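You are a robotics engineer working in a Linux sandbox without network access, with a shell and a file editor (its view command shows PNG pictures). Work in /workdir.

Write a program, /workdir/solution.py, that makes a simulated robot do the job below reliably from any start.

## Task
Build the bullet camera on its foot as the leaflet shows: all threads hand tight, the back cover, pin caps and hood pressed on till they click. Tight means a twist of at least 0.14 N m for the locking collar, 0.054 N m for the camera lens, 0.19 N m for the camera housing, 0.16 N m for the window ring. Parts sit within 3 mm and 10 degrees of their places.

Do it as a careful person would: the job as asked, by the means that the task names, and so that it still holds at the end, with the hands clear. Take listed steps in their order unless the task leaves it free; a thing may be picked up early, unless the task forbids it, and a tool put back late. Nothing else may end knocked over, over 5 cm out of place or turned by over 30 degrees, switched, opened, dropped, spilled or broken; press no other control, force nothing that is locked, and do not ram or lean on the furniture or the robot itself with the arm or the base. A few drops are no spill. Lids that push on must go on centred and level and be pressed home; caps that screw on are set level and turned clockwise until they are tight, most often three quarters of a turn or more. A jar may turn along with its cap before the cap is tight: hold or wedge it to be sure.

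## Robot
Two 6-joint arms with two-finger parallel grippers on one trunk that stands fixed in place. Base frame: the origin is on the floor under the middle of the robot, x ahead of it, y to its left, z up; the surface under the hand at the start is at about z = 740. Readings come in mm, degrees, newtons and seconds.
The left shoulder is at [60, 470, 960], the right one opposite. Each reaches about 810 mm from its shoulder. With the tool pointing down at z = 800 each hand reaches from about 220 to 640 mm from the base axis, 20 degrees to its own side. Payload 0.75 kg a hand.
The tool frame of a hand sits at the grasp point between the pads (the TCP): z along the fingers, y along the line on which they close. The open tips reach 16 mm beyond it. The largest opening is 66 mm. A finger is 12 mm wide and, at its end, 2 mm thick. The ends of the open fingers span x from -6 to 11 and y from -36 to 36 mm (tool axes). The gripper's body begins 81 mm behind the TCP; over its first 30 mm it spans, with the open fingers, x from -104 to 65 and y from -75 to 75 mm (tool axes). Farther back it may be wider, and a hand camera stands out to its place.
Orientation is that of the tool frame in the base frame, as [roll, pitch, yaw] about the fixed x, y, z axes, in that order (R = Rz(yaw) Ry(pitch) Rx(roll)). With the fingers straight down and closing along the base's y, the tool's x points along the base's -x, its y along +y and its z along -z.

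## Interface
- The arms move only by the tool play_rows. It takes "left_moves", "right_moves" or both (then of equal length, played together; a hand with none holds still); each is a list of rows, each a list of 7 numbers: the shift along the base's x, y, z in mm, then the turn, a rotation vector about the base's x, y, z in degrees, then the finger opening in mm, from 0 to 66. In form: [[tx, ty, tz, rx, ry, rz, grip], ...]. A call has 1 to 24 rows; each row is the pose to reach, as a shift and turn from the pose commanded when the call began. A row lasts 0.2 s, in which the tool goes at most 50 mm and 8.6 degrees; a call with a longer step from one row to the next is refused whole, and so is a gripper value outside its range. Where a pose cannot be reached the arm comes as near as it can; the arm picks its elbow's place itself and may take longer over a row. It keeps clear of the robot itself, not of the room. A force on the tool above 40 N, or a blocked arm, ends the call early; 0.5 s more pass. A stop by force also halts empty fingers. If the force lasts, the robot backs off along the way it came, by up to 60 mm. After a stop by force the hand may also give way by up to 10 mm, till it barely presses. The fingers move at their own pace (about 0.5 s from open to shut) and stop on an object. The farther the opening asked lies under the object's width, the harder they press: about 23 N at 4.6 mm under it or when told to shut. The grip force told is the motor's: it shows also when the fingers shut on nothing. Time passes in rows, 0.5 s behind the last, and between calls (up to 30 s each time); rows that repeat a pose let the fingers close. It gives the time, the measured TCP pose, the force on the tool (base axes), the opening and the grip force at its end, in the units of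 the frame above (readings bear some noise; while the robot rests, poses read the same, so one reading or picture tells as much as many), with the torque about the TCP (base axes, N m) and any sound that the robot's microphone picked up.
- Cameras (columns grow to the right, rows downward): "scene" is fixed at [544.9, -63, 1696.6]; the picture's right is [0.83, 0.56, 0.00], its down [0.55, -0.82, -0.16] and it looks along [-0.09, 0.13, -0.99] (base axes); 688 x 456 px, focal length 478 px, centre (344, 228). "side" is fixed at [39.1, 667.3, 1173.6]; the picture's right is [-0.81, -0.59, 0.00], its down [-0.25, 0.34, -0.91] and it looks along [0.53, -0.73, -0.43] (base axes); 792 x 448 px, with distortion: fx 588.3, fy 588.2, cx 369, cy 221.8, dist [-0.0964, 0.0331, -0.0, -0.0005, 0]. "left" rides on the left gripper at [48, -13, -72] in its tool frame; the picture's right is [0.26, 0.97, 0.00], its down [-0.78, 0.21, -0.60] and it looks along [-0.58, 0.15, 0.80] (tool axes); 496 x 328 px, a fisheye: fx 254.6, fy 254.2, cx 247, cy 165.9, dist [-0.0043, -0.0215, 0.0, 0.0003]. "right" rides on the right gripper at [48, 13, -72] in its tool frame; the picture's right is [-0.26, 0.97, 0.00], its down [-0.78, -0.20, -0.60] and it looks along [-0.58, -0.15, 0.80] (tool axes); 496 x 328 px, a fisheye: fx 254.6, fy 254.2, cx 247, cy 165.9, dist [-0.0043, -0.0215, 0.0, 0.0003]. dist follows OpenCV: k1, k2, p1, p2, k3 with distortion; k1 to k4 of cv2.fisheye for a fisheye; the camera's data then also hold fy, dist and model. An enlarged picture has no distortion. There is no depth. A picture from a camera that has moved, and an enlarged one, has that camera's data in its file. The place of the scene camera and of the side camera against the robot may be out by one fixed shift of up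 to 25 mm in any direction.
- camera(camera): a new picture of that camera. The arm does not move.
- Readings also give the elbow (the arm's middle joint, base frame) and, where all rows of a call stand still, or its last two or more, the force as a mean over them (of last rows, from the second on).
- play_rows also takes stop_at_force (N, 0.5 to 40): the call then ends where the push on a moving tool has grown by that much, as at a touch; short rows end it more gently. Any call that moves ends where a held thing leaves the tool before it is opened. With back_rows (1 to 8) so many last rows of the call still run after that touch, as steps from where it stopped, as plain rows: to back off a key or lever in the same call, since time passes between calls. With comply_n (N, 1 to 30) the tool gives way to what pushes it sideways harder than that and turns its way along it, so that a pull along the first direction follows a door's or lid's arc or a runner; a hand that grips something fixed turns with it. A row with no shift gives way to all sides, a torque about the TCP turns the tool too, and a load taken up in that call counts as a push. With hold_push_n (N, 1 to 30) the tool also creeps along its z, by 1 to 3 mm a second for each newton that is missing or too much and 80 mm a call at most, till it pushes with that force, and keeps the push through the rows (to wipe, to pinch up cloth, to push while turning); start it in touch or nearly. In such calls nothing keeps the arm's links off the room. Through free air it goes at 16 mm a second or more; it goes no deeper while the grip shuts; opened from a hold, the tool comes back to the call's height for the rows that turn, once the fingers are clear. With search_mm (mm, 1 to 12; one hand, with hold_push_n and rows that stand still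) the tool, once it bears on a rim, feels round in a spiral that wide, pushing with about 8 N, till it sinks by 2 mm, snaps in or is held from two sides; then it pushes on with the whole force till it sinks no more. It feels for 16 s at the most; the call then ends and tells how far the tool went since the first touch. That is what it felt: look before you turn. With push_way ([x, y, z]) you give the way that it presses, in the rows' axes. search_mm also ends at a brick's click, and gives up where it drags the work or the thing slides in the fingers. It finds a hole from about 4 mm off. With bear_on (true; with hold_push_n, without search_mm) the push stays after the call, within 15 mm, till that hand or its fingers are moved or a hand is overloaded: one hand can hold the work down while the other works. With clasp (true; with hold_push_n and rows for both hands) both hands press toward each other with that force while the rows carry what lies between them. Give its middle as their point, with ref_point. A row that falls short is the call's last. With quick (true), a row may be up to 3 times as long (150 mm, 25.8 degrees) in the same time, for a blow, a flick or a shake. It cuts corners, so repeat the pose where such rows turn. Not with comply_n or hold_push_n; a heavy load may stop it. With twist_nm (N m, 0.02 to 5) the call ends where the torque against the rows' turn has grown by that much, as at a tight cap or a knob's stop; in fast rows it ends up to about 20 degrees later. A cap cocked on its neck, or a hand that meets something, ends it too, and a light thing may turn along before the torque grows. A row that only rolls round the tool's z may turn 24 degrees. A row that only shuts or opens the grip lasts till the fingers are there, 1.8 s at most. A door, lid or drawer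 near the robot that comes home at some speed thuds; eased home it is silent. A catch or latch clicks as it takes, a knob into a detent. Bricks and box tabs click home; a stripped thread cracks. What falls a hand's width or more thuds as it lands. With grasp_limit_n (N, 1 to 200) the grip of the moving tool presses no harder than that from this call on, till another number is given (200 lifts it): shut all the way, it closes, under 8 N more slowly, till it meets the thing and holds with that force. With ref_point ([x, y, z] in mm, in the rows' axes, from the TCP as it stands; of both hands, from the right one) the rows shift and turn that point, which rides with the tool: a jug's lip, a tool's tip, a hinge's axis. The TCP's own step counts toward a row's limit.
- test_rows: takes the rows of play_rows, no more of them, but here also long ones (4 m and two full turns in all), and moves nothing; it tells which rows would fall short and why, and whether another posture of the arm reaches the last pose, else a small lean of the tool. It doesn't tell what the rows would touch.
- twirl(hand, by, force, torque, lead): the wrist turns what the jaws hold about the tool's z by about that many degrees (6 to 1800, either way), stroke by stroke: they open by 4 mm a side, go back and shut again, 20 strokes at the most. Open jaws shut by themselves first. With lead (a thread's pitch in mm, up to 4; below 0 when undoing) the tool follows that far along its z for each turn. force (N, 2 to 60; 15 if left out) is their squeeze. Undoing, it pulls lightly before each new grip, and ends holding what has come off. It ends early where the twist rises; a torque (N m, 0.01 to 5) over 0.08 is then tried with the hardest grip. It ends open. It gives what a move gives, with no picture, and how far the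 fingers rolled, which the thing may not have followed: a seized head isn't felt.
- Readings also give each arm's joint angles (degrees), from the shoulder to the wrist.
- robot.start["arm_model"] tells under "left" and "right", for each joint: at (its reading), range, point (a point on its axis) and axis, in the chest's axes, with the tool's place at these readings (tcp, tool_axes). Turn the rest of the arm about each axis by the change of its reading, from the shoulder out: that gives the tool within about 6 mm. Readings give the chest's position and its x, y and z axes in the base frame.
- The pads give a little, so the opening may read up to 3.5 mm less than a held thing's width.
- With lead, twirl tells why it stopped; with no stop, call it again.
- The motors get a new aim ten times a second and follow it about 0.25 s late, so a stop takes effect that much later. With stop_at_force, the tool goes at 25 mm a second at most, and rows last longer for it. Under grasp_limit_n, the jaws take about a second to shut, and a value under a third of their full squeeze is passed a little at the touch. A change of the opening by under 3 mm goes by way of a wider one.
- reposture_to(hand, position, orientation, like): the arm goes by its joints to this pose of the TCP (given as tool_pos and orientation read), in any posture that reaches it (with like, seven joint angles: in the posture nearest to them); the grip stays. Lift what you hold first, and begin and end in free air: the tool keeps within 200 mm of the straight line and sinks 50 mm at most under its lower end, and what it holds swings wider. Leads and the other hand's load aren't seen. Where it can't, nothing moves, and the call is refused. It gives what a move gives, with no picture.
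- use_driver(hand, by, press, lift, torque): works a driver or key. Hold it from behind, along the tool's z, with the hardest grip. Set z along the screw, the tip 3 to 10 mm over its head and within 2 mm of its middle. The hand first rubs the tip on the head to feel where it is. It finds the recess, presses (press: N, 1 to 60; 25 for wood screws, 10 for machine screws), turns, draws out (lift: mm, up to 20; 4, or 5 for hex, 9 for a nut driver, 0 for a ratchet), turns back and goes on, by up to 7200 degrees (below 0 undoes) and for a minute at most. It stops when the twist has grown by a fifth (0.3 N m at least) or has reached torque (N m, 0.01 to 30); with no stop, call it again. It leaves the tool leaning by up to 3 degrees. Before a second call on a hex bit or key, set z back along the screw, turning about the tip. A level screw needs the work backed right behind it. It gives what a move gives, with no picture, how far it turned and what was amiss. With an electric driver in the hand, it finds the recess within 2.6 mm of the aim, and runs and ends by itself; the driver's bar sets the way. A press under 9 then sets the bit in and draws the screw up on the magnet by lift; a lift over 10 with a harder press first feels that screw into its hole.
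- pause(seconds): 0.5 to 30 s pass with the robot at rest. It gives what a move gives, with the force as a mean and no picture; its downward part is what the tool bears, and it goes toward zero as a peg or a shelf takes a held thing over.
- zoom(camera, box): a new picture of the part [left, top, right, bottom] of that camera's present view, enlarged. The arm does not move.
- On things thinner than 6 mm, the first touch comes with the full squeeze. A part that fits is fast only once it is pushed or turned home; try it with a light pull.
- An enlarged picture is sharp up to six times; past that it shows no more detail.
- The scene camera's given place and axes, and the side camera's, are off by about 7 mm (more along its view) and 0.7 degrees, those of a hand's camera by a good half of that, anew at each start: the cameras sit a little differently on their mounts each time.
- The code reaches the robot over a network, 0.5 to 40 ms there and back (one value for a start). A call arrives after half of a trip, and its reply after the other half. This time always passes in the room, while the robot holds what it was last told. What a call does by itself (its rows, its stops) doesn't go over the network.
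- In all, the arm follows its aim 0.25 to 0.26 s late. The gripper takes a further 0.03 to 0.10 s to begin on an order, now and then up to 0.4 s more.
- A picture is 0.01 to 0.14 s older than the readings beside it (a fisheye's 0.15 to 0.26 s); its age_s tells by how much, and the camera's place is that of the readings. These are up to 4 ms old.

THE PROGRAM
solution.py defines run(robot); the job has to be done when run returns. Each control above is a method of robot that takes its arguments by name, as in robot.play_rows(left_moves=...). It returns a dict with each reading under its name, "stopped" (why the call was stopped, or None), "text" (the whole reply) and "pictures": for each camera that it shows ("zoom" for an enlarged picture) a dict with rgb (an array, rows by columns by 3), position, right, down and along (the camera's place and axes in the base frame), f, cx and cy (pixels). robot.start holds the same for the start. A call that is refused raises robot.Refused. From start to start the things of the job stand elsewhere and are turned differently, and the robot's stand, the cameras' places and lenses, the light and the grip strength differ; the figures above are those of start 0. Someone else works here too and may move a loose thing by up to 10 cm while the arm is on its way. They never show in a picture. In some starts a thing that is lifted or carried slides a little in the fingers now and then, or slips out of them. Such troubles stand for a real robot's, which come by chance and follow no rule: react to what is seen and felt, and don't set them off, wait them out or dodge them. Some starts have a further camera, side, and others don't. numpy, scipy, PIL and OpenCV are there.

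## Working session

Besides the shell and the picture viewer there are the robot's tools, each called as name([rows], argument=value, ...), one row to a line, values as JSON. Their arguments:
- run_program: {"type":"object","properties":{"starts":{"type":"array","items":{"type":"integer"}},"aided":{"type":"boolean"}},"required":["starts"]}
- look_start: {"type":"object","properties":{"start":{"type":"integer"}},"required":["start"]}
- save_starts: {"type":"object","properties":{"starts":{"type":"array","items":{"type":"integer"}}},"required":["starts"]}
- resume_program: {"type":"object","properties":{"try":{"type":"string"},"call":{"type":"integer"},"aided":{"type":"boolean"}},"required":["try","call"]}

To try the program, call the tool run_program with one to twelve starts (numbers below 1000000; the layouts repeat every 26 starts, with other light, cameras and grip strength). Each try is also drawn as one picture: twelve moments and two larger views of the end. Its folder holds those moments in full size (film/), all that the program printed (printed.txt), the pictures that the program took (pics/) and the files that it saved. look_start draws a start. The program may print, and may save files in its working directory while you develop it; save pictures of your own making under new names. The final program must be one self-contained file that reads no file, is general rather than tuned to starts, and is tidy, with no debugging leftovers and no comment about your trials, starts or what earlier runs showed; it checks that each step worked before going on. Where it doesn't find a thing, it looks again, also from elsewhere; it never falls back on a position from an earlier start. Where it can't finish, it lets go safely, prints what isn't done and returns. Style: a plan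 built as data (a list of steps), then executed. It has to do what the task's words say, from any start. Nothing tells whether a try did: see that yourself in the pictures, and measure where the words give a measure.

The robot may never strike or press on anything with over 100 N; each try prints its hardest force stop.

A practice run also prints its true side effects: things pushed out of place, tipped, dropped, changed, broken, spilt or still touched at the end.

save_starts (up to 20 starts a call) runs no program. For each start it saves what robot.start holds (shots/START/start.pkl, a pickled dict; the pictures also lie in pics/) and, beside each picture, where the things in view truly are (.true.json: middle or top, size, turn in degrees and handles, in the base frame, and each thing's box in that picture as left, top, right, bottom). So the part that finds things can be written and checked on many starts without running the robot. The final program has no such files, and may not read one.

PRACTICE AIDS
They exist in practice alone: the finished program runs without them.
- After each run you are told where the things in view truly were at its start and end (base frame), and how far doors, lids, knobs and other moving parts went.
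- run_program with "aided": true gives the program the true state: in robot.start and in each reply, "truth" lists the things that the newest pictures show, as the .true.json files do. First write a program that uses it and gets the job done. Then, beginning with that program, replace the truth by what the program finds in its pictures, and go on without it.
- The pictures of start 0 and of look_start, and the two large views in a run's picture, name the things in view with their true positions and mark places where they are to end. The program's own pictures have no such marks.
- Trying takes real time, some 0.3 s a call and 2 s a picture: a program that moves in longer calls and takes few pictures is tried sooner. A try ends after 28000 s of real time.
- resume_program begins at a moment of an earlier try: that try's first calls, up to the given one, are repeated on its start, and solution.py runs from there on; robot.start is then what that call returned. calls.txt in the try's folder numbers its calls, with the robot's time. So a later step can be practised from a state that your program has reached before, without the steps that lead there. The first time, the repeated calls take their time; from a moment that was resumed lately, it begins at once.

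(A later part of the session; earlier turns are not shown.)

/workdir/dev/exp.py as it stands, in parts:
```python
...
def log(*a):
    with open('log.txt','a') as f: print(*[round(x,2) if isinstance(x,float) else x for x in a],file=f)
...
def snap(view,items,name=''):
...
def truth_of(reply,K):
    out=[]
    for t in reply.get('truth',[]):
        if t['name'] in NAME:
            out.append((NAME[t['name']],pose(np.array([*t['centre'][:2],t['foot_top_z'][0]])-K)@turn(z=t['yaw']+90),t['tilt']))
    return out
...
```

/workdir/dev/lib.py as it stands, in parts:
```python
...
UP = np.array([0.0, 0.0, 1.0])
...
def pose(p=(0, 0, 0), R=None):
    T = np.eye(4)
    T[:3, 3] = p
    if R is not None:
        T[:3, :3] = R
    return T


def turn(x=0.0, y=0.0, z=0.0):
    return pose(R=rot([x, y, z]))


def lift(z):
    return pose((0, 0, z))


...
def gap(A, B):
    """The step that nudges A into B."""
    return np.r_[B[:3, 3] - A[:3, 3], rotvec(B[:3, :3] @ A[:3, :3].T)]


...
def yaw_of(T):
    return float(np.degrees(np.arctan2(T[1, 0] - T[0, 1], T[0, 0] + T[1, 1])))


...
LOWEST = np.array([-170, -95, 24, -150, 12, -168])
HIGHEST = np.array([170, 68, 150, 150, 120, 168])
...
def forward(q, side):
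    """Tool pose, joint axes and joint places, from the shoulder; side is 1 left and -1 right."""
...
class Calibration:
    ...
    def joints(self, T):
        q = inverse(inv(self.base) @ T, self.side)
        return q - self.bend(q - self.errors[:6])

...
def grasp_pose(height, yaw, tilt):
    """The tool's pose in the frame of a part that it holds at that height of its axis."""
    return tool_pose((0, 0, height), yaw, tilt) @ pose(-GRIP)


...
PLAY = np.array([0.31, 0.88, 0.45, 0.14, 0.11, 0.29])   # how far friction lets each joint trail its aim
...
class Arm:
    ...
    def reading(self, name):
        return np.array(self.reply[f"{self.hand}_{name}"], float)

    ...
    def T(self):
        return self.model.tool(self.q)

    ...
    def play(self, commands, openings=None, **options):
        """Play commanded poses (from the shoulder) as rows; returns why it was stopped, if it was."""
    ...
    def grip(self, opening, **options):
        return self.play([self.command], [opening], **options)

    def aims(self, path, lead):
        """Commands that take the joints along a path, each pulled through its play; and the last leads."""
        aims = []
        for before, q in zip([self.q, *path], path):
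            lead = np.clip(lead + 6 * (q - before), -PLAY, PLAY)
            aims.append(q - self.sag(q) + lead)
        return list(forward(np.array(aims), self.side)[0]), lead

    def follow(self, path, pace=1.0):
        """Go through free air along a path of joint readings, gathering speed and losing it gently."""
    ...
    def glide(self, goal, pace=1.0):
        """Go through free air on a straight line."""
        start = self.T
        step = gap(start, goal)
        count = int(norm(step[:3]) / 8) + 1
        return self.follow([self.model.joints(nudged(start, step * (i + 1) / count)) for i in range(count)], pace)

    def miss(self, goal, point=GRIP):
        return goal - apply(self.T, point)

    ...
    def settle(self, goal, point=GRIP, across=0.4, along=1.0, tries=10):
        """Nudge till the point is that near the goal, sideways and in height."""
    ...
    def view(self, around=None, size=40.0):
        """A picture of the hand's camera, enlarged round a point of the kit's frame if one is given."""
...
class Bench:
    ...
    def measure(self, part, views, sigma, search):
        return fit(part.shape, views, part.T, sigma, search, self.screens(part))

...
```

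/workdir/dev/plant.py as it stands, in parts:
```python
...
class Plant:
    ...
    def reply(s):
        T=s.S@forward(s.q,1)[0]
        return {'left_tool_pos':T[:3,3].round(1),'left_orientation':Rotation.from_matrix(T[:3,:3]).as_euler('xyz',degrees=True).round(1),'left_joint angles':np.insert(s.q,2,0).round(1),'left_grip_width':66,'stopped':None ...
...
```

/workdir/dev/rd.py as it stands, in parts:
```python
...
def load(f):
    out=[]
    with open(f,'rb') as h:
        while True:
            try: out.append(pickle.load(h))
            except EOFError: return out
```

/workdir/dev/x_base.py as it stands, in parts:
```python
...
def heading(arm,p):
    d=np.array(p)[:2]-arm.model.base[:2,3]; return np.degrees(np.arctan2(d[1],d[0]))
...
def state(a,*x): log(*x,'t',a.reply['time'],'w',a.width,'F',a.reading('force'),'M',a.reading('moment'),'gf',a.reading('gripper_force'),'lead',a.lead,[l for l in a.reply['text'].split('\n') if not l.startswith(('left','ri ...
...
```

```bash
cd /workdir; cat dev/exp.py dev/x_base.py dev/x_a.py dev/build.py dev/rd.py dev/draw.py dev/mont.py
```

```text
# ---- dev helpers
import pickle,sys,time,traceback
np.set_printoptions(linewidth=200,suppress=True,precision=2)
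NAME={'sealing ring':'seal','power board':'power','sensor board':'sensor','infrared board':'infrared','short spacer':'spacer','locking collar':'collar','back cover':'cover','camera lens':'lens','pin cap':'cap','camera housing':'housing','window ring':'window','sun hood':'hood'}
def log(*a):
    with open('log.txt','a') as f: print(*[round(x,2) if isinstance(x,float) else x for x in a],file=f)
_n=[0]
def snap(view,items,name=''):
    im=np.ascontiguousarray(view.rgb.copy())
    for k,(s,T) in enumerate(items):
        p,t,g=view.edges_of(s,T,[o for j,o in enumerate(items) if j!=k])
        if not len(p): continue
        u,n=view.normals(apply(T,p),t@T[:3,:3].T); o,c=view.offsets(u,n,2)
        for q,oo,cc in zip(u,o,c):
            cv2.circle(im,(int(round(q[0]*8)),int(round(q[1]*8))),5,(0,255,0) if cc>0 and abs(oo)<1.3 else (255,0,255),-1,cv2.LINE_AA,3)
    _n[0]+=1; cv2.imwrite(f'v{_n[0]:03d}_{name}.jpg',im[...,::-1],[1,92])
    with open('views.pkl','ab') as f: pickle.dump((_n[0],name,dict(view.lens,rgb=view.rgb),view.T,getattr(view,'q',None),getattr(view,'width',None),[T for s,T in view.screens],[T for s,T in items]),f)
def truth_of(reply,K):
    out=[]
    for t in reply.get('truth',[]):
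        if t['name'] in NAME:
            out.append((NAME[t['name']],pose(np.array([*t['centre'][:2],t['foot_top_z'][0]])-K)@turn(z=t['yaw']+90),t['tilt']))
    return out
def kit_origin(robot):
    return np.array([t for t in robot.start['truth'] if t['name']=='sensor board'][0]['centre'])-[395,255,763]+[530,20,750.]
class Spy:
    def __init__(s,robot): s.r=robot; s.start=robot.start; s.Refused=robot.Refused; s.n=0
    def __getattr__(s,name):
        def call(**kw):
            r=getattr(s.r,name)(**kw); s.n+=1
            with open('calls.pkl','ab') as f: pickle.dump((s.n,name,kw,{k:v for k,v in r.items() if k!='pictures'}),f)
            return r
        return call
def run(robot):
    try: run2(Spy(robot))
    except Exception: log(traceback.format_exc())
W=Shape().include(SHAPES['kit'],pose()).include(SHAPES['foot'],pose())
for n,at in(('seal',(45,231,8)),('power',(-45,235,8)),('sensor',(-135,235,8)),('infrared',(-135,155,8))): W.include(SHAPES[n],pose(at))
def go(arm,T,**kw): return arm.follow([arm.model.joints(T)],**kw)
def sight(arm,first=False,name=''):
    v=arm.view(); C=v.T; doubt=arm.model.doubt(v.q); best=None
    for roll in ((0,-2.5,2.5,-5,5) if first else (0,)):
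        v.T=C@turn(z=roll)
        f=locate(v,W,doubt*4,40 if first else 8,(10,8,6,5,4,3,2.5,2,2))
        if best is None or f.share>best.share: best=f
        if f.share>.75: break
    if best.share>.5: arm.model.learn(v.q,best.T,best.weight)
    log('sight',arm.hand,best.share,best.count,gap(C,best.T)); v.T=best.T; snap(v,[(W,pose())],'sight')
def heading(arm,p):
    d=np.array(p)[:2]-arm.model.base[:2,3]; return np.degrees(np.arctan2(d[1],d[0]))
def need_tilt(arm,p,dyaw=0,j3=32,rise=35):
    for t in range(0,60,2):
        if all(arm.model.joints(pose(p)@lift(z)@grasp_pose(0,heading(arm,p)+s*dyaw,t))[2]>j3 for z in (0,rise) for s in (-1,1)): return t
def setup(robot,hands):
    K=kit_origin(robot); b=Bench(robot); b.K=K
    b.parts=[Part('foot',pose(),True)]+[Part(n,T) for n,T,t in truth_of(robot.start,K)]
    for a in b.arms:
        a.model=Calibration(a.side,pose(-K)@a.shoulder,a.mount0); a.park=inverse(inv(a.shoulder)@tool_pose([330,a.side*440,1020],0,0),a.side); a.follow([a.park])
    for a in b.arms:
        if a.hand not in hands: continue
        s=a.side
        for i,(p,yaw,tilt,g) in enumerate([((-190,s*110,190),-s*10,0,66),((-120,s*120,150),-s*55,0,40),((-130,s*20,140),-s*10,15,66),((-40,s*170,130),-s*70,15,66),((-10,s*10,110),-s*45,None,66)]):
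            a.opening=g
            if tilt is None: tilt=need_tilt(a,p); yaw=heading(a,p)
            go(a,tool_pose(p,yaw,tilt)); a.shift(np.zeros(3))
            if i<2: f=a.sight_fingers(); log('fingers',f.share,a.model.errors[18:])
            sight(a,i<2)
        log('errors',a.model.errors)
        if len(hands)>1: a.follow([a.park])
    return b
def save(b,tag):
    r=b.robot; b.robot=None
    for a in b.arms: a.robot=None
    pickle.dump(b,open(f'ck_{tag}.pkl','wb')); b.robot=r
    for a in b.arms: a.robot=r
    log('CHECKPOINT',tag,'call',r.n)
def restore(robot,f):
    class U(pickle.Unpickler):
        def find_class(s,m,n): return globals()[n] if n in('Bench','Arm','Part','Calibration','Job','Grasp','Kind','Step') else super().find_class(m,n)
    b=U(open('/workdir/runs/'+f,'rb')).load(); b.robot=robot
    for a in b.arms: a.robot=robot
    return b
def state(a,*x): log(*x,'t',a.reply['time'],'w',a.width,'F',a.reading('force'),'M',a.reading('moment'),'gf',a.reading('gripper_force'),'lead',a.lead,[l for l in a.reply['text'].split('\n') if not l.startswith(('left','right','time','chest','truth'))] or '')
def pick(b,part,target,rise=25,arms=None):
    k=KINDS[part.kind]; op=opening_for(part.kind); top=np.ptp(cloud(part.kind)[:,2]); up=top-k.height+16; arms=arms or b.arms
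    c0=hold_costs(arms,part.kind,part.T,b.terrain(part),up,op); c1=hold_costs(arms,part.kind,target,b.terrain(part),rise,opening_for(part.kind,4)); c1[:,TILTS<0]=np.inf
    cost,ai,ti,y0,y1=cheapest_leg(c0,c1,k.symmetry); a=arms[ai]; G=grasps(part.kind)[ti,y0]; G1=grasps(part.kind)[ti,y1]
    log('plan',part.kind,cost,a.hand,TILTS[ti],YAWS[y0],YAWS[y1])
    for o in b.arms:
        if o is not a and abs(o.q-o.park).max()>5: b.travel(o,o.model.tool(o.park))
    a.opening=op; b.travel(a,lift(up)@part.T@G)
    v=b.look_at(a,part); f=b.measure(part,[v],[3,3,.8,.5,.5,4 if k.symmetry else .01],6); log('seen',f.share,f.count,gap(part.T,f.T)); part.T=f.T; snap(v,[(part.shape,f.T)],part.kind)
    T=part.T@G; P=apply(T,GRIP)
    if op-k.width<8: a.glide(lift(top-k.height+6)@T); log(a.settle(P+UP*(top-k.height+5),across=.5,along=2))
    else: a.glide(lift(4)@T); log('glide',a.miss(P+4*UP))
    log('settle',a.settle(P,across=.7,along=.8),gap(a.T,T)[3:])
    T0=a.T; a.grip(0,grasp_limit_n=k.squeeze); a.grip(0); state(a,'closed',gap(T0,a.T))
    a.held=part; a.hold=inv(a.T)@part.T; a.hold[1,3]-=apply(a.hold,(0,0,k.height))[1]; H=a.hold
    a.glide(lift(up)@a.T); state(a,'lifted')
    v=b.look_at(a,part); f=b.measure_held(a,v); log('held',f.share,f.count,gap(H,a.hold)); snap(v,[(part.shape,f.T)],'held')
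    return a,target@G1@inv(G)
def hover(b,a,base,T,gapz):
    """bring the held part gapz over pose T; measure base and held; returns T corrected"""
    part=a.held; b.travel(a,lift(gapz+12)@T@inv(a.hold)); a.glide(lift(gapz)@T@inv(a.hold)); a.shift(np.zeros(3))
    v=a.view(T[:3,3]+UP*gapz/2,45); H=a.hold
    f=b.measure(base,[v],[1.5,1.5,1,.4,.4,.5],3); log('base',f.share,f.count,gap(base.T,f.T)); T=f.T@inv(base.T)@T
    g=b.measure_held(a,v); log('held',g.share,g.count,gap(H,a.hold),'tilt',angle(g.T[:3,2],UP)); snap(v,[(part.shape,g.T),(base.shape,f.T)],'hover')
    return T
def run2(robot):
    b=setup(robot,['left']); save(b,'cal')
    part=[p for p in b.parts if p.kind=='collar'][0]; foot=b.parts[0]
    a,T=pick(b,part,lift(42),arms=b.arms[:1])
    T=hover(b,a,foot,T,8); pt=a.hold[:3,3]; P=T[:3,3]
    log(a.settle(P+UP*4,pt,along=1.5)); save(b,'hover')
    for k in range(8):
        z=apply(a.T,pt)[2]; m=a.nudge(np.r_[P[:2],z-2],pt,free=z>P[2]+2); state(a,'down',apply(a.T,pt)-P)
        if k>2 and z-apply(a.T,pt)[2]<.5 and z<P[2]+1: break
    v=a.view(P,45); snap(v,[(part.shape,a.T@a.hold),(foot.shape,foot.T)],'down'); save(b,'down')
    T0=a.T; lead=a.lead
    for k in range(1,9):
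        Tk=pose(P)@turn(z=-6*k)@pose(-P)@T0; q=a.model.joints(Tk)
        if q[2]<LOWEST[2]+2: break
        c,lead=a.aims([q],np.clip(lead,-PLAY,PLAY)); a.play([pose((0,0,-3))@c[0]]); state(a,'turn',k*6,apply(a.T,pt)-P)
    v=a.view(P,45); snap(v,[(part.shape,a.T@a.hold),(foot.shape,foot.T)],'turned')
    a.grip(44); state(a,'open',apply(a.T,pt)-P); v=a.view(P,45); snap(v,[(part.shape,a.T@a.hold),(foot.shape,foot.T)],'open'); save(b,'open')
import sys,glob,os
src=sorted(glob.glob('/workdir/src/*.py'))
def cat(files): return '\n\n'.join(open(f).read().rstrip()+'\n' for f in files)
lib=[f for f in src if not os.path.basename(f).startswith('z_')]
open('/workdir/dev/lib.py','w').write(cat(lib))
if len(sys.argv)>1:
    extra=[f for f in src if os.path.basename(f).startswith('z_')] if sys.argv[1]=='final' else sys.argv[1:]
    open('/workdir/solution.py','w').write(cat(lib+extra))
import pickle,sys
sys.path.insert(0,'/workdir/dev')
from lib import *
np.set_printoptions(linewidth=200,suppress=True,precision=2)
def load(f):
    out=[]
    with open(f,'rb') as h:
        while True:
            try: out.append(pickle.load(h))
            except EOFError: return out
import numpy as np,cv2
from lib import *
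from show import show
def overlay(view,items,scale=1,crop=None,others=(),col=None):
    """items: [(shape,T)]"""
    im=cv2.resize(view.rgb,None,fx=scale,fy=scale,interpolation=cv2.INTER_CUBIC) if scale!=1 else view.rgb.copy()
    im=np.ascontiguousarray(im)
    allp=[]
    for k,(s,T) in enumerate(items):
        oth=[o for j,o in enumerate(items) if j!=k]+list(others)
        p,t,g=view.edges_of(s,T,oth)
        if not len(p): continue
        u,n=view.normals(apply(T,p),t@T[:3,:3].T)
        o,c=view.offsets(u,n,2)
        for a,oo,cc in zip(u,o,c):
            q=((a+.5)*scale-.5)
            cv2.circle(im,(int(round(q[0]*8)),int(round(q[1]*8))),5,(0,255,0) if cc>0 and abs(oo)<1.3 else (255,0,255),-1,cv2.LINE_AA,3)
        allp.append(u)
    if crop and allp:
        u=allp[0]*scale; c=(u.min(0)+u.max(0))/2; x0,y0=[int(max(0,min(c[i]-crop/2,im.shape[1-i]-crop))) for i in(0,1)]
        im=im[y0:y0+crop,x0:x0+crop]
    return im
import sys
from PIL import Image, ImageDraw
def mont(files,out,cols=2,scale=1.0,label=True):
    ims=[Image.open(f).convert('RGB') for f in files]
    ims=[i.resize((int(i.width*scale),int(i.height*scale)),Image.LANCZOS) for i in ims]
    w=max(i.width for i in ims);h=max(i.height for i in ims)
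    rows=(len(ims)+cols-1)//cols
    M=Image.new('RGB',(w*cols,h*rows))
    for k,i in enumerate(ims):
        if label: ImageDraw.Draw(i).text((3,3),'/'.join(files[k].split('/')[-3:]),fill=(255,255,0))
        M.paste(i,((k%cols)*w,(k//cols)*h))
    M.save(out)
if __name__=='__main__':
    mont(sys.argv[4:],sys.argv[1],int(sys.argv[2]),float(sys.argv[3]))
```

```bash
cd /workdir; python - <<'E'
s=open('dev/x_base.py').read()
old=s[s.index('def save(b,tag):'):s.index('def state(a,*x)')]
new='''def _ck():
    import types
    m=types.ModuleType('ck'); sys.modules['ck']=m
    for n,c in list(globals().items()):
        if isinstance(c,type) and c.__module__ in(__name__,'ck'):
            c.__module__='ck'; setattr(m,n,c)
def save(b,tag):
    _ck(); r=b.robot; b.robot=None
    for a in b.arms: a.robot=None
    pickle.dump(b,open(f'ck_{tag}.pkl','wb')); b.robot=r
    for a in b.arms: a.robot=r
    log('CHECKPOINT',tag,'call',r.n)
def restore(robot,f):
    _ck(); b=pickle.load(open('/workdir/runs/'+f,'rb')); b.robot=robot
    for a in b.arms: a.robot=robot
    return b
'''
open('dev/x_base.py','w').write(s.replace(old,new))
E
python dev/build.py dev/exp.py dev/x_base.py dev/x_a.py; ls start0/pics pics runs | head -60
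```

```text
pics:

runs:
003_start0
004_start26
005_start0
005_start1
005_start2
005_start3
005_start4
005_start5
006_start12
007_start1
007_start2
008_start2
009_start2
010_start16
010_start2
010_start4
011_start0
011_start2
011_start3
011_start5
012_start18
012_start2
013_start18
014_start2
015_start2
015_start6
016_start2
016_start3
017_start15

start0/pics:
000_left.json
000_left.png
000_right.json
000_right.png
000_scene.json
000_scene.png
000_side.json
000_side.png
```

run_program(starts=[15], aided=true)

```text
start 15: the program ran to its end; ended at 64 s after 60 calls; force stops 0; side effects: none; picture: runs/018_start15/film.png
truly, at the start (base frame, mm): sealing ring middle [575.0, 251.0, 760.0], turned -90.0 degrees; power board middle [485.0, 255.0, 763.0], turned -90.0 degrees; sensor board middle [395.0, 255.0, 763.0], turned -90.0 degrees; infrared board middle [395.0, 175.0, 762.0], turned -90.0 degrees; short spacer middle [650.0, 269.0, 745.0], turned 21.0 degrees; short spacer middle [293.0, 100.0, 745.0], turned -100.0 degrees; short spacer middle [307.0, 238.0, 744.0], turned -88.0 degrees; locking collar middle [361.0, 89.0, 756.0], turned 136.0 degrees; back cover middle [582.0, 112.0, 788.0], turned 6.0 degrees; camera lens middle [619.0, -207.0, 763.0], turned 95.0 degrees; pin cap middle [455.0, -158.0, 756.0], turned 35.0 degrees; pin cap middle [332.0, -97.0, 756.0], turned -107.0 degrees; camera housing middle [539.0, -147.0, 777.0], turned 19.0 degrees; window ring middle [440.0, 75.0, 758.0], turned -103.0 degrees; sun hood middle [540.0, -261.0, 773.0], turned 95.0 degrees; camera kit board middle [480.0, 20.0, 752.0], turned -90.0 degrees
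truly, at the end (base frame, mm): sealing ring middle [575.0, 251.0, 760.0], turned -90.0 degrees; power board middle [485.0, 255.0, 763.0], turned -90.0 degrees; sensor board middle [395.0, 255.0, 763.0], turned -90.0 degrees; infrared board middle [395.0, 175.0, 762.0], turned -90.0 degrees; short spacer middle [650.0, 269.0, 745.0], turned 21.0 degrees; short spacer middle [293.0, 100.0, 745.0], turned -100.0 degrees; short spacer middle [612.0, 49.0, 755.0], turned 43.0 degrees; short spacer middle [307.0, 238.0, 744.0], turned -88.0 degrees; locking collar middle [530.0, 20.0, 791.0], turned 2.0 degrees; back cover middle [582.0, 112.0, 788.0], turned 6.0 degrees; camera lens middle [619.0, -207.0, 763.0], turned 95.0 degrees; pin cap middle [455.0, -158.0, 756.0], turned 35.0 degrees; pin cap middle [332.0, -97.0, 756.0], turned -107.0 degrees; camera housing middle [539.0, -147.0, 777.0], turned 20.0 degrees; window ring middle [440.0, 75.0, 758.0], turned -103.0 degrees; sun hood middle [540.0, -261.0, 773.0], turned 95.0 degrees
```

```bash
cd /workdir; cat runs/018_start15/log.txt | cut -c1-330; ls runs/018_start15; python dev/mont.py /tmp/a.png 3 0.9 $(ls runs/018_start15/v*.jpg | tail -6)
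```

```text
fingers 0.99 [ 2.44 -5.78  3.11  0.11 -0.05 -0.05]
sight left 0.84 1400 [-1.11 -1.61 -2.39  0.1  -0.69 -0.27]
fingers 0.98 [ 2.39 -5.76  3.04  0.14  0.   -0.05]
sight left 0.84 1279 [-0.    0.12 -0.89 -0.19 -0.25  0.05]
sight left 0.82 1372 [ 1.09  0.31 -0.17  0.07 -0.1   0.03]
sight left 0.88 954 [-1.11 -0.61 -0.3   0.01 -0.26  0.21]
sight left 0.87 468 [-0.19  0.43 -0.35 -0.05 -0.24  0.06]
errors [ 0.04  0.08  0.2  -0.31 -0.7  -0.06  0.    0.    0.   -0.1  -0.17  0.   -1.29 -0.87 -2.17  0.07 -0.37 -0.07  2.39 -5.9   3.11  0.06 -0.03 -0.1 ]
CHECKPOINT cal call 19
plan collar 1.63 left 25 180 320
seen 0.73 161 [ 0.34 -1.2  -0.15 -0.29  0.01  0.  ]
glide [-0.29  0.45 -0.05]
settle [-0.48 -0.91  0.33] [ 0.07  0.39 -0.1 ]
closed [-0.5   0.4   0.09  0.13 -0.    0.14] t 37.3 w 28.9 F [0.1 0.9 2. ] M [-0.08  0.07 -0.09] gf 24.9 lead [ 0.26  0.72  0.16  0.11 -0.22  0.13] 
lifted t 38.5 w 28.9 F [ 2.3 -4.  -5.7] M [-0.1  -0.13  0.04] gf 25.2 lead [ 0.14 -0.88 -0.37  0.14  0.11 -0.29] 
held 0.56 100 [-0.34 -0.04  0.11 -0.37 -0.25  0.13]
base 0.82 134 [-0.08  0.07 -0.1   0.07 -0.13  0.06]
held 0.76 138 [ 0.12  0.2   0.04 -0.41  0.19  0.24] tilt 0.71
[-0.28 -0.35  1.29]
CHECKPOINT hover call 43
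down [0.3  0.67 2.21] t 52.1 w 28.9 F [-7.4  7.2  2.8] M [-0.03 -0.06  0.04] gf 24.3 lead [-0.19  0.82  0.16  0.18 -0.11 -0.32] 
down [0.28 0.25 1.31] t 53.0 w 28.9 F [-4.1  3.3  2.6] M [0.11 0.09 0.08] gf 24.4 lead [-0.18  0.8   0.25  0.07 -0.16 -0.3 ] 
down [0.28 0.25 1.11] t 54.0 w 28.9 F [-7.1  6.   1.6] M [-0.09 -0.06  0.02] gf 24.4 lead [ 0.01  0.84  0.12 -0.05  0.03 -0.04] 
down [ 0.18  0.35 -0.19] t 54.9 w 28.9 F [-3.3  3.1  3. ] M [0.06 0.15 0.01] gf 25.3 lead [-0.02  0.72  0.26 -0.03 -0.18 -0.08] 
down [ 0.19  0.35 -0.29] t 55.9 w 28.9 F [-6.5  5.5  3.5] M [-0.03  0.01  0.03] gf 25.0 lead [-0.    0.83  0.   -0.04  0.06 -0.06] 
CHECKPOINT down call 49
turn 6 [ 0.55  0.58 -3.54] t 56.6 w 28.9 F [-8.4  6.5  4. ] M [0.11 0.08 0.07] gf 25.2 lead [-0.24  0.84 -0.1   0.13  0.03 -0.42] 
turn 12 [ 1.18  0.6  -1.01] t 57.4 w 28.9 F [-14.4  11.7   2.2] M [-0.07 -0.09  0.09] gf 24.8 lead [-0.26  0.64 -0.22  0.25 -0.17 -0.43] 
turn 18 [ 0.33  0.78 -3.31] t 58.1 w 28.9 F [-15.   11.6   1.7] M [-0.02 -0.11  0.08] gf 24.8 lead [-0.36  0.87 -0.44  0.57  0.07 -1.  ] 
turn 24 [ 0.52  0.96 -3.74] t 58.8 w 28.9 F [-15.1  11.7   1. ] M [-0.02 -0.05  0.12] gf 25.1 lead [-0.22  0.8  -0.27  0.26 -0.11 -0.69] 
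turn 30 [ 0.09  1.07 -3.35] t 59.5 w 28.9 F [-15.3  11.9   2.7] M [ 0.01 -0.01  0.12] gf 24.9 lead [-0.23  0.96 -0.58  0.25  0.17 -0.5 ] 
turn 36 [ 0.19  1.31 -3.66] t 60.3 w 28.9 F [-16.2  11.4   1.7] M [-0.01 -0.04  0.11] gf 25.0 lead [-0.38  1.42 -1.48  0.33  0.98 -0.57] 
turn 42 [ 0.36  1.24 -3.88] t 61.0 w 28.9 F [-16.7  11.6   1.8] M [ 0.   -0.04  0.12] gf 25.1 lead [-0.35  0.98 -0.65  0.5   0.25 -0.69] 
turn 48 [ 0.84  1.04 -3.98] t 61.7 w 28.9 F [-17.2  13.3   1.9] M [ 0.08 -0.01  0.16] gf 24.5 lead [-0.35  1.34 -1.46  0.41  0.92 -0.5 ] 
open [ 1.04  0.91 -3.88] t 63.6 w 43.9 F [ 7.  -4.1  0.9] M [0.09 0.14 0.04] gf 0.1 lead [-0.35  1.34 -1.36  0.41  0.92 -0.4 ] 
CHECKPOINT open call 60
calls.pkl
calls.txt
ck_cal.pkl
ck_down.pkl
ck_hover.pkl
ck_open.pkl
film
film.png
log.txt
pics
printed.txt
solution.py
v001_sight.jpg
v002_sight.jpg
v003_sight.jpg
v004_sight.jpg
v005_sight.jpg
v006_collar.jpg
v007_held.jpg
v008_hover.jpg
v009_down.jpg
v010_turned.jpg
v011_open.jpg
views.pkl
```

View /tmp/a.png

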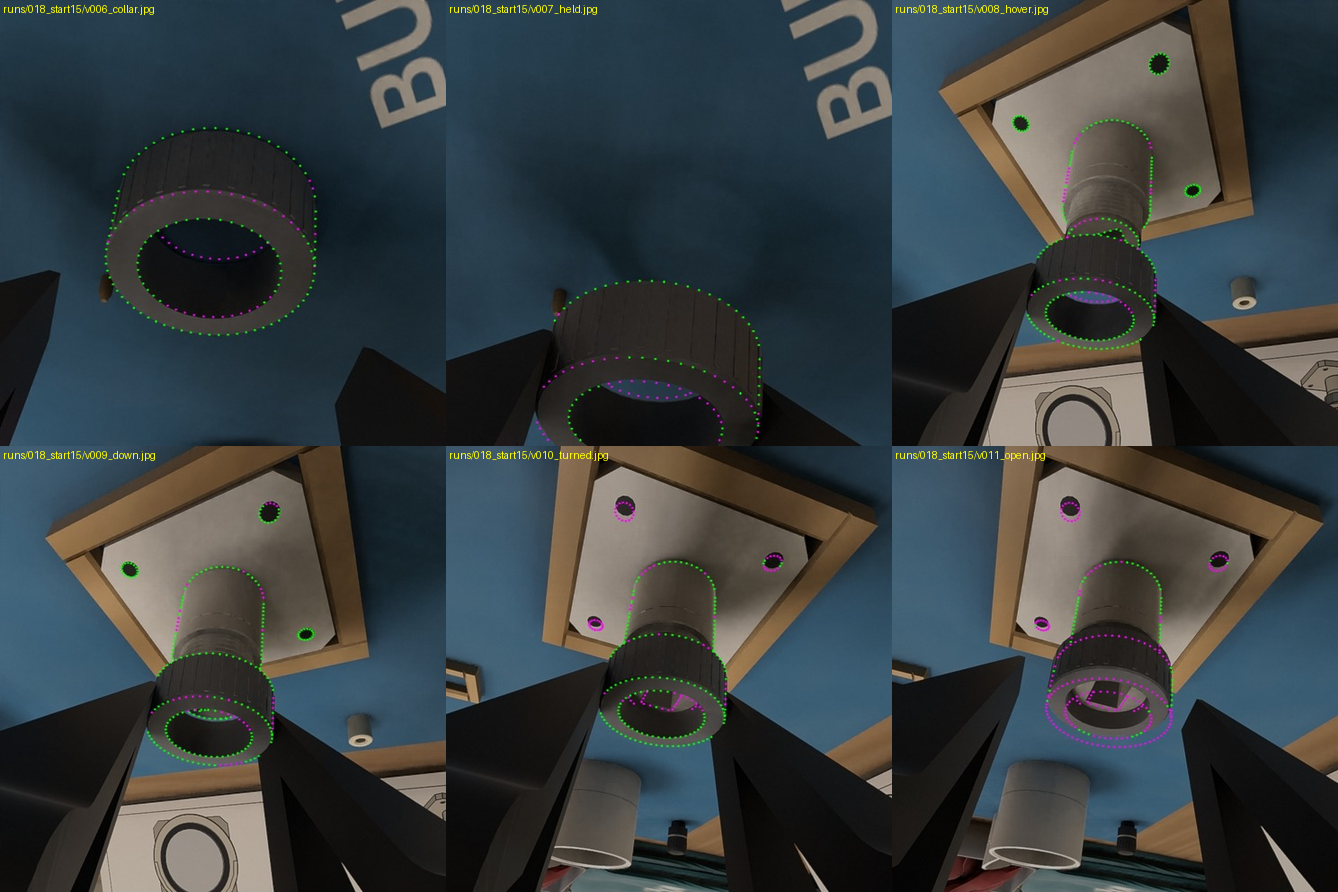

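```bash
cd /workdir; cat >> dev/x_base.py <<'E'
def tru(a,kind,K):
    return [(T[:3,3].round(1).tolist(),round(yaw_of(T),1),t) for n,T,t in truth_of(a.reply,K) if n==kind]
def span(a,P,tilt):
    h=heading(a,P); ys=h+np.arange(-90,91,2); q=a.model.joints(np.array([pose(P)@grasp_pose(0,y,tilt) for y in ys]))
    ok=(np.minimum(q-LOWEST,HIGHEST-q)>6).all(1); return (ys[ok].max(),ys[ok].min()) if ok.any() else None
def arc(a,P,tilt,y0,y1,step=6,z1=0):
    n=int(np.ceil(abs(y1-y0)/step)); return [a.model.joints(pose(P)@lift(z1*(i+1)/n)@grasp_pose(0,y0+(y1-y0)*(i+1)/n,tilt)) for i in range(n)]
E
cat > dev/x_b.py <<'E'
def run2(robot):
    b=restore(robot,'018_start15/ck_open.pkl'); a=b.arms[0]; part=a.held; a.held=None; foot=b.parts[0]
    part.T=lift(35); tilt=35; P=np.array([0,0,42.]); y0,y1=span(a,P,tilt); log(y0,y1,heading(a,P))
    y0=min(y0,heading(a,P)+50); y1=max(y1,y0-100); a.opening=42
    a.glide(pose(P)@grasp_pose(0,y1,tilt))
    for k in range(14):
        a.follow(arc(a,P,tilt,y1,y0)); m=a.settle(P,across=.8,along=1.2,tries=3)
        v=a.view(P,45); f=b.measure(part,[v],[1,1,2,1,1,.01],3); g=b.measure(foot,[v],[1,1,1,.4,.4,.5],2); snap(v,[(part.shape,f.T),(foot.shape,g.T)],'s'); log('collar',f.T[:3,3],f.share,'foot',gap(pose(),g.T),g.share)
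        P[2]=f.T[2,3]+7; part.T=lift(f.T[2,3])
        a.grip(0,grasp_limit_n=10); state(a,k,'closed',a.miss(P),tru(a,'collar',b.K))
        c,lead=a.aims(arc(a,P-UP*1.5,tilt,y0,y1),np.clip(a.lead,-PLAY,PLAY)); s=a.play(c,twist_nm=.15); state(a,k,'turned',s,a.miss(P),gap(a.T,pose(P)@grasp_pose(0,y1,tilt))[3:],tru(a,'collar',b.K))
        a.grip(42); state(a,k,'open',a.miss(P))
        save(b,f's{k}')
E
python dev/build.py dev/exp.py dev/x_base.py dev/x_b.py
```

```text
(no output)
```

resume_program(try="018_start15", call=60, aided=true)

```text
start 15: the program ran to its end; ended at 254 s after 80 calls; force stops 0; side effects: none; picture: runs/019_start15/film.png
truly, at the start (base frame, mm): sealing ring middle [575.0, 251.0, 760.0], turned -90.0 degrees; power board middle [485.0, 255.0, 763.0], turned -90.0 degrees; sensor board middle [395.0, 255.0, 763.0], turned -90.0 degrees; infrared board middle [395.0, 175.0, 762.0], turned -90.0 degrees; short spacer middle [650.0, 269.0, 745.0], turned 21.0 degrees; short spacer middle [293.0, 100.0, 745.0], turned -100.0 degrees; short spacer middle [307.0, 238.0, 744.0], turned -88.0 degrees; locking collar middle [361.0, 89.0, 756.0], turned 136.0 degrees; back cover middle [582.0, 112.0, 788.0], turned 6.0 degrees; camera lens middle [619.0, -207.0, 763.0], turned 95.0 degrees; pin cap middle [455.0, -158.0, 756.0], turned 35.0 degrees; pin cap middle [332.0, -97.0, 756.0], turned -107.0 degrees; camera housing middle [539.0, -147.0, 777.0], turned 19.0 degrees; window ring middle [440.0, 75.0, 758.0], turned -103.0 degrees; sun hood middle [540.0, -261.0, 773.0], turned 95.0 degrees; camera kit board middle [480.0, 20.0, 752.0], turned -90.0 degrees
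truly, at the end (base frame, mm): sealing ring middle [575.0, 251.0, 760.0], turned -90.0 degrees; power board middle [485.0, 255.0, 763.0], turned -90.0 degrees; sensor board middle [395.0, 255.0, 763.0], turned -90.0 degrees; infrared board middle [395.0, 175.0, 762.0], turned -90.0 degrees; short spacer middle [650.0, 269.0, 745.0], turned 21.0 degrees; short spacer middle [293.0, 100.0, 745.0], turned -100.0 degrees; short spacer middle [307.0, 238.0, 744.0], turned -88.0 degrees; locking collar middle [530.0, 20.0, 786.0], turned 8.0 degrees; back cover middle [582.0, 112.0, 788.0], turned 6.0 degrees; camera lens middle [619.0, -207.0, 763.0], turned 95.0 degrees; pin cap middle [455.0, -158.0, 756.0], turned 35.0 degrees; pin cap middle [332.0, -97.0, 756.0], turned -107.0 degrees; camera housing middle [539.0, -147.0, 777.0], turned 19.0 degrees; window ring middle [440.0, 75.0, 758.0], turned -103.0 degrees; sun hood middle [540.0, -261.0, 773.0], turned 95.0 degrees; camera foot middle [530.0, 20.0, 771.0], turned -91.0 degrees
```

```bash
cd /workdir; cat runs/019_start15/log.txt | grep -v CHECK | cut -c1-300 | sed 's/lead \[[^]]*\]//' | grep -v ' open '
```

```text
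6.38 -91.62 -43.62
collar [-0.04  0.02 34.46] 0.82 foot [-0.56 -0.14 -0.03  0.09 -0.08 -0.1 ] 0.86
0 closed [ 0.59  0.81 -0.99] [([0.0, 0.0, 35.0], 92.0, 0)] t 72.6 w 29.2 F [ 5.8 -7.5  1. ] M [0.18 0.16 0.06] gf 8.4  
0 turned None [-0.89  1.03 -1.27] [ 0.37  0.35 -0.43] [([0.0, -1.0, 35.0], -4.0, 1)] t 78.1 w 29.4 F [-14.8   9.5   3.5] M [-0.07  0.05  0.11] gf 8.5  
collar [ 0.35 -0.45 34.26] 0.85 foot [ 0.2  -0.43  0.01  0.16 -0.04 -0.35] 0.94
1 closed [-0.84  0.38 -1.  ] [([0.0, 0.0, 34.0], -5.0, 0)] t 85.7 w 28.9 F [-5.2  7.4  2.4] M [ 0.06 -0.08  0.16] gf 9.4  
1 turned None [-0.98  1.16 -0.58] [ 0.57  0.27 -0.57] [([0.0, 0.0, 34.0], -103.0, 0)] t 89.7 w 28.9 F [-14.4   9.    3.9] M [ 0.04 -0.02  0.11] gf 9.5  
collar [-0.06 -0.42 33.56] 0.9 foot [-0.21 -0.47 -0.27  0.15 -0.05 -0.96] 0.91
2 closed [-1.26  0.28 -1.03] [([0.0, 0.0, 34.0], -103.0, 0)] t 98.1 w 28.9 F [-9.8 12.2  2.3] M [-0.09 -0.08  0.01] gf 9.1  
2 turned None [-0.9   1.12 -0.88] [ 0.37  0.43 -0.28] [([0.0, 0.0, 33.0], 162.0, 0)] t 102.8 w 28.7 F [-15.5   9.4   4.9] M [ 0.03 -0.06  0.11] gf 9.0  
collar [-0.12 -0.39 33.35] 0.91 foot [-0.3  -0.4  -0.08  0.17 -0.03 -0.74] 0.94
3 closed [ 0.16  0.08 -1.01] [([0.0, 0.0, 33.0], 162.0, 0)] t 110.4 w 29.2 F [-9.  12.5  2.3] M [-0.06 -0.01  0.07] gf 9.6  
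3 turned None [-1.    1.34 -1.19] [ 0.47  0.43 -0.38] [([0.0, -1.0, 33.0], 64.0, 1)] t 115.2 w 29.2 F [-17.2  11.5   5.8] M [0.07 0.   0.09] gf 9.8  
collar [ 0.22 -0.41 33.09] 0.93 foot [-0.02 -0.48  0.07  0.11 -0.03 -0.69] 0.94
4 closed [-0.81  0.2  -1.16] [([0.0, 0.0, 33.0], 64.0, 0)] t 123.9 w 29.4 F [-6.1  7.5  0.1] M [-0.19 -0.13 -0.04] gf 9.9  
4 turned None [-0.94  0.98 -0.85] [ 0.66  0.18 -0.21] [([0.0, 0.0, 33.0], -33.0, 0)] t 129.9 w 29.4 F [-15.    8.4   3.5] M [-0.07 -0.09  0.2 ] gf 9.5  
collar [ 0.34 -0.38 32.58] 0.93 foot [ 0.03 -0.48 -0.    0.11 -0.02 -0.92] 0.93
5 closed [-0.27  0.7  -1.79] [([0.0, 0.0, 33.0], -34.0, 0)] t 138.4 w 28.9 F [-5.5  6.1  3.1] M [ 0.09 -0.04  0.22] gf 9.3  
5 turned None [-0.72  0.37 -1.67] [ 0.77  0.51 -0.54] [([0.0, 0.0, 32.0], -132.0, 0)] t 142.3 w 28.9 F [-14.6   8.5   4.5] M [0.03 0.01 0.15] gf 9.5  
collar [-0.5  -0.82 33.16] 0.79 foot [ 0.52 -0.6   0.57 -0.07 -0.21 -0.59] 0.93
6 closed [-0.5   0.51 -0.13] [([0.0, 0.0, 32.0], -132.0, 0)] t 149.8 w 28.9 F [-4.9  7.   1.9] M [ 0.07 -0.04 -0.05] gf 10.2  
6 turned None [-0.99  0.81 -0.07] [ 0.37  0.35 -0.33] [([0.0, 0.0, 32.0], 132.0, 0)] t 155.3 w 28.7 F [-14.4   9.8   3.9] M [0.02 0.   0.14] gf 9.6  
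collar [ 0.12 -0.75 32.17] 0.84 foot [-0.28 -0.88  0.45  0.14 -0.06 -0.75] 0.93
7 closed [-0.33  0.53 -0.89] [([0.0, 0.0, 32.0], 132.0, 0)] t 162.9 w 29.2 F [-11.4  16.9   2. ] M [-0.06 -0.12  0.03] gf 8.4  
7 turned None [-0.96  0.88 -0.75] [ 0.17  0.19 -0.31] [([0.0, 0.0, 31.0], 36.0, 0)] t 168.6 w 29.1 F [-16.2   8.6   2.3] M [ 0.02 -0.07  0.13] gf 8.9  
collar [ 0.67 -0.2  31.19] 0.86 foot [ 0.08 -0.36 -0.06  0.13 -0.04 -0.98] 0.95
8 closed [-0.67  0.63 -4.7 ] [([0.0, 0.0, 31.0], 36.0, 0)] t 177.3 w 29.2 F [ 3.7 -3.8  1.4] M [ 0.01 -0.06  0.13] gf 9.1  
8 turned None [-1.13  1.18 -3.96] [ 0.67  0.67 -0.06] [([0.0, 0.0, 31.0], -62.0, 0)] t 181.7 w 29.4 F [-14.6   8.8   6.1] M [0.   0.   0.11] gf 10.0  
collar [ 0.36 -0.33 31.19] 0.86 foot [-0.35 -0.55  0.41  0.15 -0.08 -0.44] 0.93
9 closed [ 0.05  0.67 -0.47] [([0.0, 0.0, 31.0], -62.0, 0)] t 189.1 w 29.1 F [-7.2  9.4  2.4] M [-0.07  0.07  0.13] gf 10.1  
9 turned None [-1.04  0.61 -0.43] [ 0.36  0.11 -0.35] [([0.0, -1.0, 31.0], -160.0, 1)] t 194.6 w 29.0 F [-16.6  10.3   4. ] M [ 0.06 -0.06  0.13] gf 9.3  
collar [ 0.88 -0.51 30.95] 0.88 foot [ 0.22 -0.68  0.55  0.17 -0.08 -0.56] 0.93
10 closed [-0.79  0.24 -1.34] [([0.0, 0.0, 31.0], -160.0, 0)] t 202.8 w 28.7 F [-8.5 11.1  2.6] M [-0.08 -0.01 -0.16] gf 9.8  
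10 turned None [-1.05  1.75 -1.19] [ 0.57  0.03 -0.69] [([0.0, 0.0, 30.0], 105.0, 0)] t 207.5 w 28.7 F [-15.4   9.1   4.7] M [ 0.01 -0.02  0.26] gf 9.2  
collar [ 0.36 -0.65 30.27] 0.9 foot [-0.01 -0.75  0.07  0.1  -0.07 -1.03] 0.94
11 closed [ 0.78  0.24 -1.88] [([0.0, 0.0, 31.0], 105.0, 0)] t 215.8 w 29.1 F [-10.8  15.9   1.8] M [-0.1   0.   -0.13] gf 9.5  
11 turned None [-0.95 -0.84  0.04] [ 0.27  0.6  -0.4 ] [([0.0, 0.0, 30.0], 99.0, 0)] t 221.7 w 29.0 F [-14.9   9.2   4.6] M [ 0.05 -0.04  0.1 ] gf 9.8  
collar [ 0.37 -0.41 30.13] 0.86 foot [ 0.03 -0.53 -0.07  0.07 -0.01 -0.88] 0.95
12 closed [-1.08  0.43 -1.26] [([0.0, 0.0, 30.0], 100.0, 0)] t 230.1 w 29.4 F [-7.1 10.6  1.4] M [-0.11  0.   -0.14] gf 8.4  
12 turned None [-1.24  0.3   0.  ] [ 0.36  0.03 -0.5 ] [([0.0, 0.0, 30.0], 99.0, 0)] t 236.5 w 29.0 F [-16.6  11.3   4.3] M [-0.05  0.01  0.25] gf 9.6  
collar [ 0.3  -0.32 30.03] 0.89 foot [-0.04 -0.41 -0.18  0.13  0.04 -1.03] 0.95
13 closed [-0.25 -0.21  0.17] [([0.0, 0.0, 31.0], 99.0, 1)] t 245.0 w 29.4 F [-1.8  2.6  0. ] M [-0.15 -0.15 -0.02] gf 9.0  
13 turned None [-1.31 -1.33  0.03] [0.15 0.03 0.  ] [([1.0, 0.0, 30.0], 98.0, 1)] t 251.7 w 29.1 F [-17.7  11.9   3.6] M [ 0.05 -0.07  0.17] gf 8.8  
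```

```bash
cd /workdir; grep CHECK runs/019_start15/log.txt | tail -5; tail -3 runs/019_start15/calls.txt | cut -c1-150; cat > dev/x_b.py <<'E'
def tau(a):
    T,axes,places=forward(a.q,a.side); F=a.reading('force'); M=a.reading('moment')
    return (axes*(M+np.cross((T[:3,3]-places)/1000,F))).sum(1)
def run2(robot):
    b=restore(robot,'019_start15/ck_s9.pkl'); a=b.arms[0]; part=[p for p in b.parts if p.kind=='collar'][0]; foot=b.parts[0]
    tilt=35; P=np.array([0,0,37.5]); y0,y1=6.38,-91.62
    for k in range(3):
        a.follow(arc(a,P,tilt,y1,y0)); m=a.settle(P,across=.8,along=1.2,tries=3)
        v=a.view(P,45)
        a.grip(0,grasp_limit_n=200); state(a,k,'closed',a.miss(P),tru(a,'collar',b.K))
        c,lead=a.aims(arc(a,P-UP*1.5,tilt,y0,y1,4),np.clip(a.lead,-PLAY,PLAY))
        for ci in c:
            s=a.play([ci]*4); log(round(yaw_of(a.T@turn(y=180)),1),tru(a,'collar',b.K),'tau',tau(a),'M',a.reading('moment'),'gf',a.reading('gripper_force'),'lead',a.lead,[l for l in a.reply['text'].split('\n') if not l.startswith(('left','right','time','chest','truth'))] or '')
        a.grip(42); state(a,k,'open',a.miss(P))
E
python dev/build.py dev/exp.py dev/x_base.py dev/x_b.py
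```

```text
CHECKPOINT s9 call 57
CHECKPOINT s10 call 62
CHECKPOINT s11 call 68
CHECKPOINT s12 call 74
CHECKPOINT s13 call 80
138 245.0 s play_rows
139 251.7 s play_rows
140 253.8 s play_rows
```

```bash
cd /workdir; sed -i "s/_ck(); r=b.robot; b.robot=None/_ck(); r=b.robot; b.calls=r.n; b.robot=None/; s/_ck(); b=pickle.load(open('\/workdir\/runs\/'+f,'rb')); b.robot=robot/_ck(); b=pickle.load(open('\/workdir\/runs\/'+f,'rb')); b.robot=robot; robot.n=getattr(b,'calls',0)/" dev/x_base.py; python dev/build.py dev/exp.py dev/x_base.py dev/x_b.py; grep -n "b.calls\|'calls'" solution.py | cut -c1-120
```

```text
1153:    _ck(); r=b.robot; b.calls=r.n; b.robot=None
1159:    _ck(); b=pickle.load(open('/workdir/runs/'+f,'rb')); b.robot=robot; robot.n=getattr(b,'calls',0)
```

resume_program(try="019_start15", call=117, aided=true)

```text
start 15: the program ran to its end; ended at 320 s after 89 calls; force stops 0; side effects: none; picture: runs/020_start15/film.png
truly, at the start (base frame, mm): sealing ring middle [575.0, 251.0, 760.0], turned -90.0 degrees; power board middle [485.0, 255.0, 763.0], turned -90.0 degrees; sensor board middle [395.0, 255.0, 763.0], turned -90.0 degrees; infrared board middle [395.0, 175.0, 762.0], turned -90.0 degrees; short spacer middle [650.0, 269.0, 745.0], turned 21.0 degrees; short spacer middle [293.0, 100.0, 745.0], turned -100.0 degrees; short spacer middle [307.0, 238.0, 744.0], turned -88.0 degrees; locking collar middle [361.0, 89.0, 756.0], turned 136.0 degrees; back cover middle [582.0, 112.0, 788.0], turned 6.0 degrees; camera lens middle [619.0, -207.0, 763.0], turned 95.0 degrees; pin cap middle [455.0, -158.0, 756.0], turned 35.0 degrees; pin cap middle [332.0, -97.0, 756.0], turned -107.0 degrees; camera housing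 middle [539.0, -147.0, 777.0], turned 19.0 degrees; window ring middle [440.0, 75.0, 758.0], turned -103.0 degrees; sun hood middle [540.0, -261.0, 773.0], turned 95.0 degrees; camera kit board middle [480.0, 20.0, 752.0], turned -90.0 degrees
truly, at the end (base frame, mm): sealing ring middle [575.0, 251.0, 760.0], turned -90.0 degrees; power board middle [485.0, 255.0, 763.0], turned -90.0 degrees; sensor board middle [395.0, 255.0, 763.0], turned -90.0 degrees; infrared board middle [395.0, 175.0, 762.0], turned -90.0 degrees; short spacer middle [650.0, 269.0, 745.0], turned 21.0 degrees; short spacer middle [293.0, 100.0, 745.0], turned -100.0 degrees; short spacer middle [612.0, 49.0, 755.0], turned 43.0 degrees; short spacer middle [307.0, 238.0, 744.0], turned -88.0 degrees; locking collar middle [530.0, 20.0, 786.0], turned 1.0 degrees; back cover middle [582.0, 112.0, 788.0], turned 6.0 degrees; camera lens middle [619.0, -207.0, 763.0], turned 95.0 degrees; pin cap middle [455.0, -158.0, 756.0], turned 35.0 degrees; pin cap middle [332.0, -97.0, 756.0], turned -107.0 degrees; camera housing middle [539.0, -147.0, 777.0], turned 19.0 degrees; window ring middle [440.0, 75.0, 758.0], turned -103.0 degrees; sun hood middle [540.0, -261.0, 773.0], turned 95.0 degrees
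```

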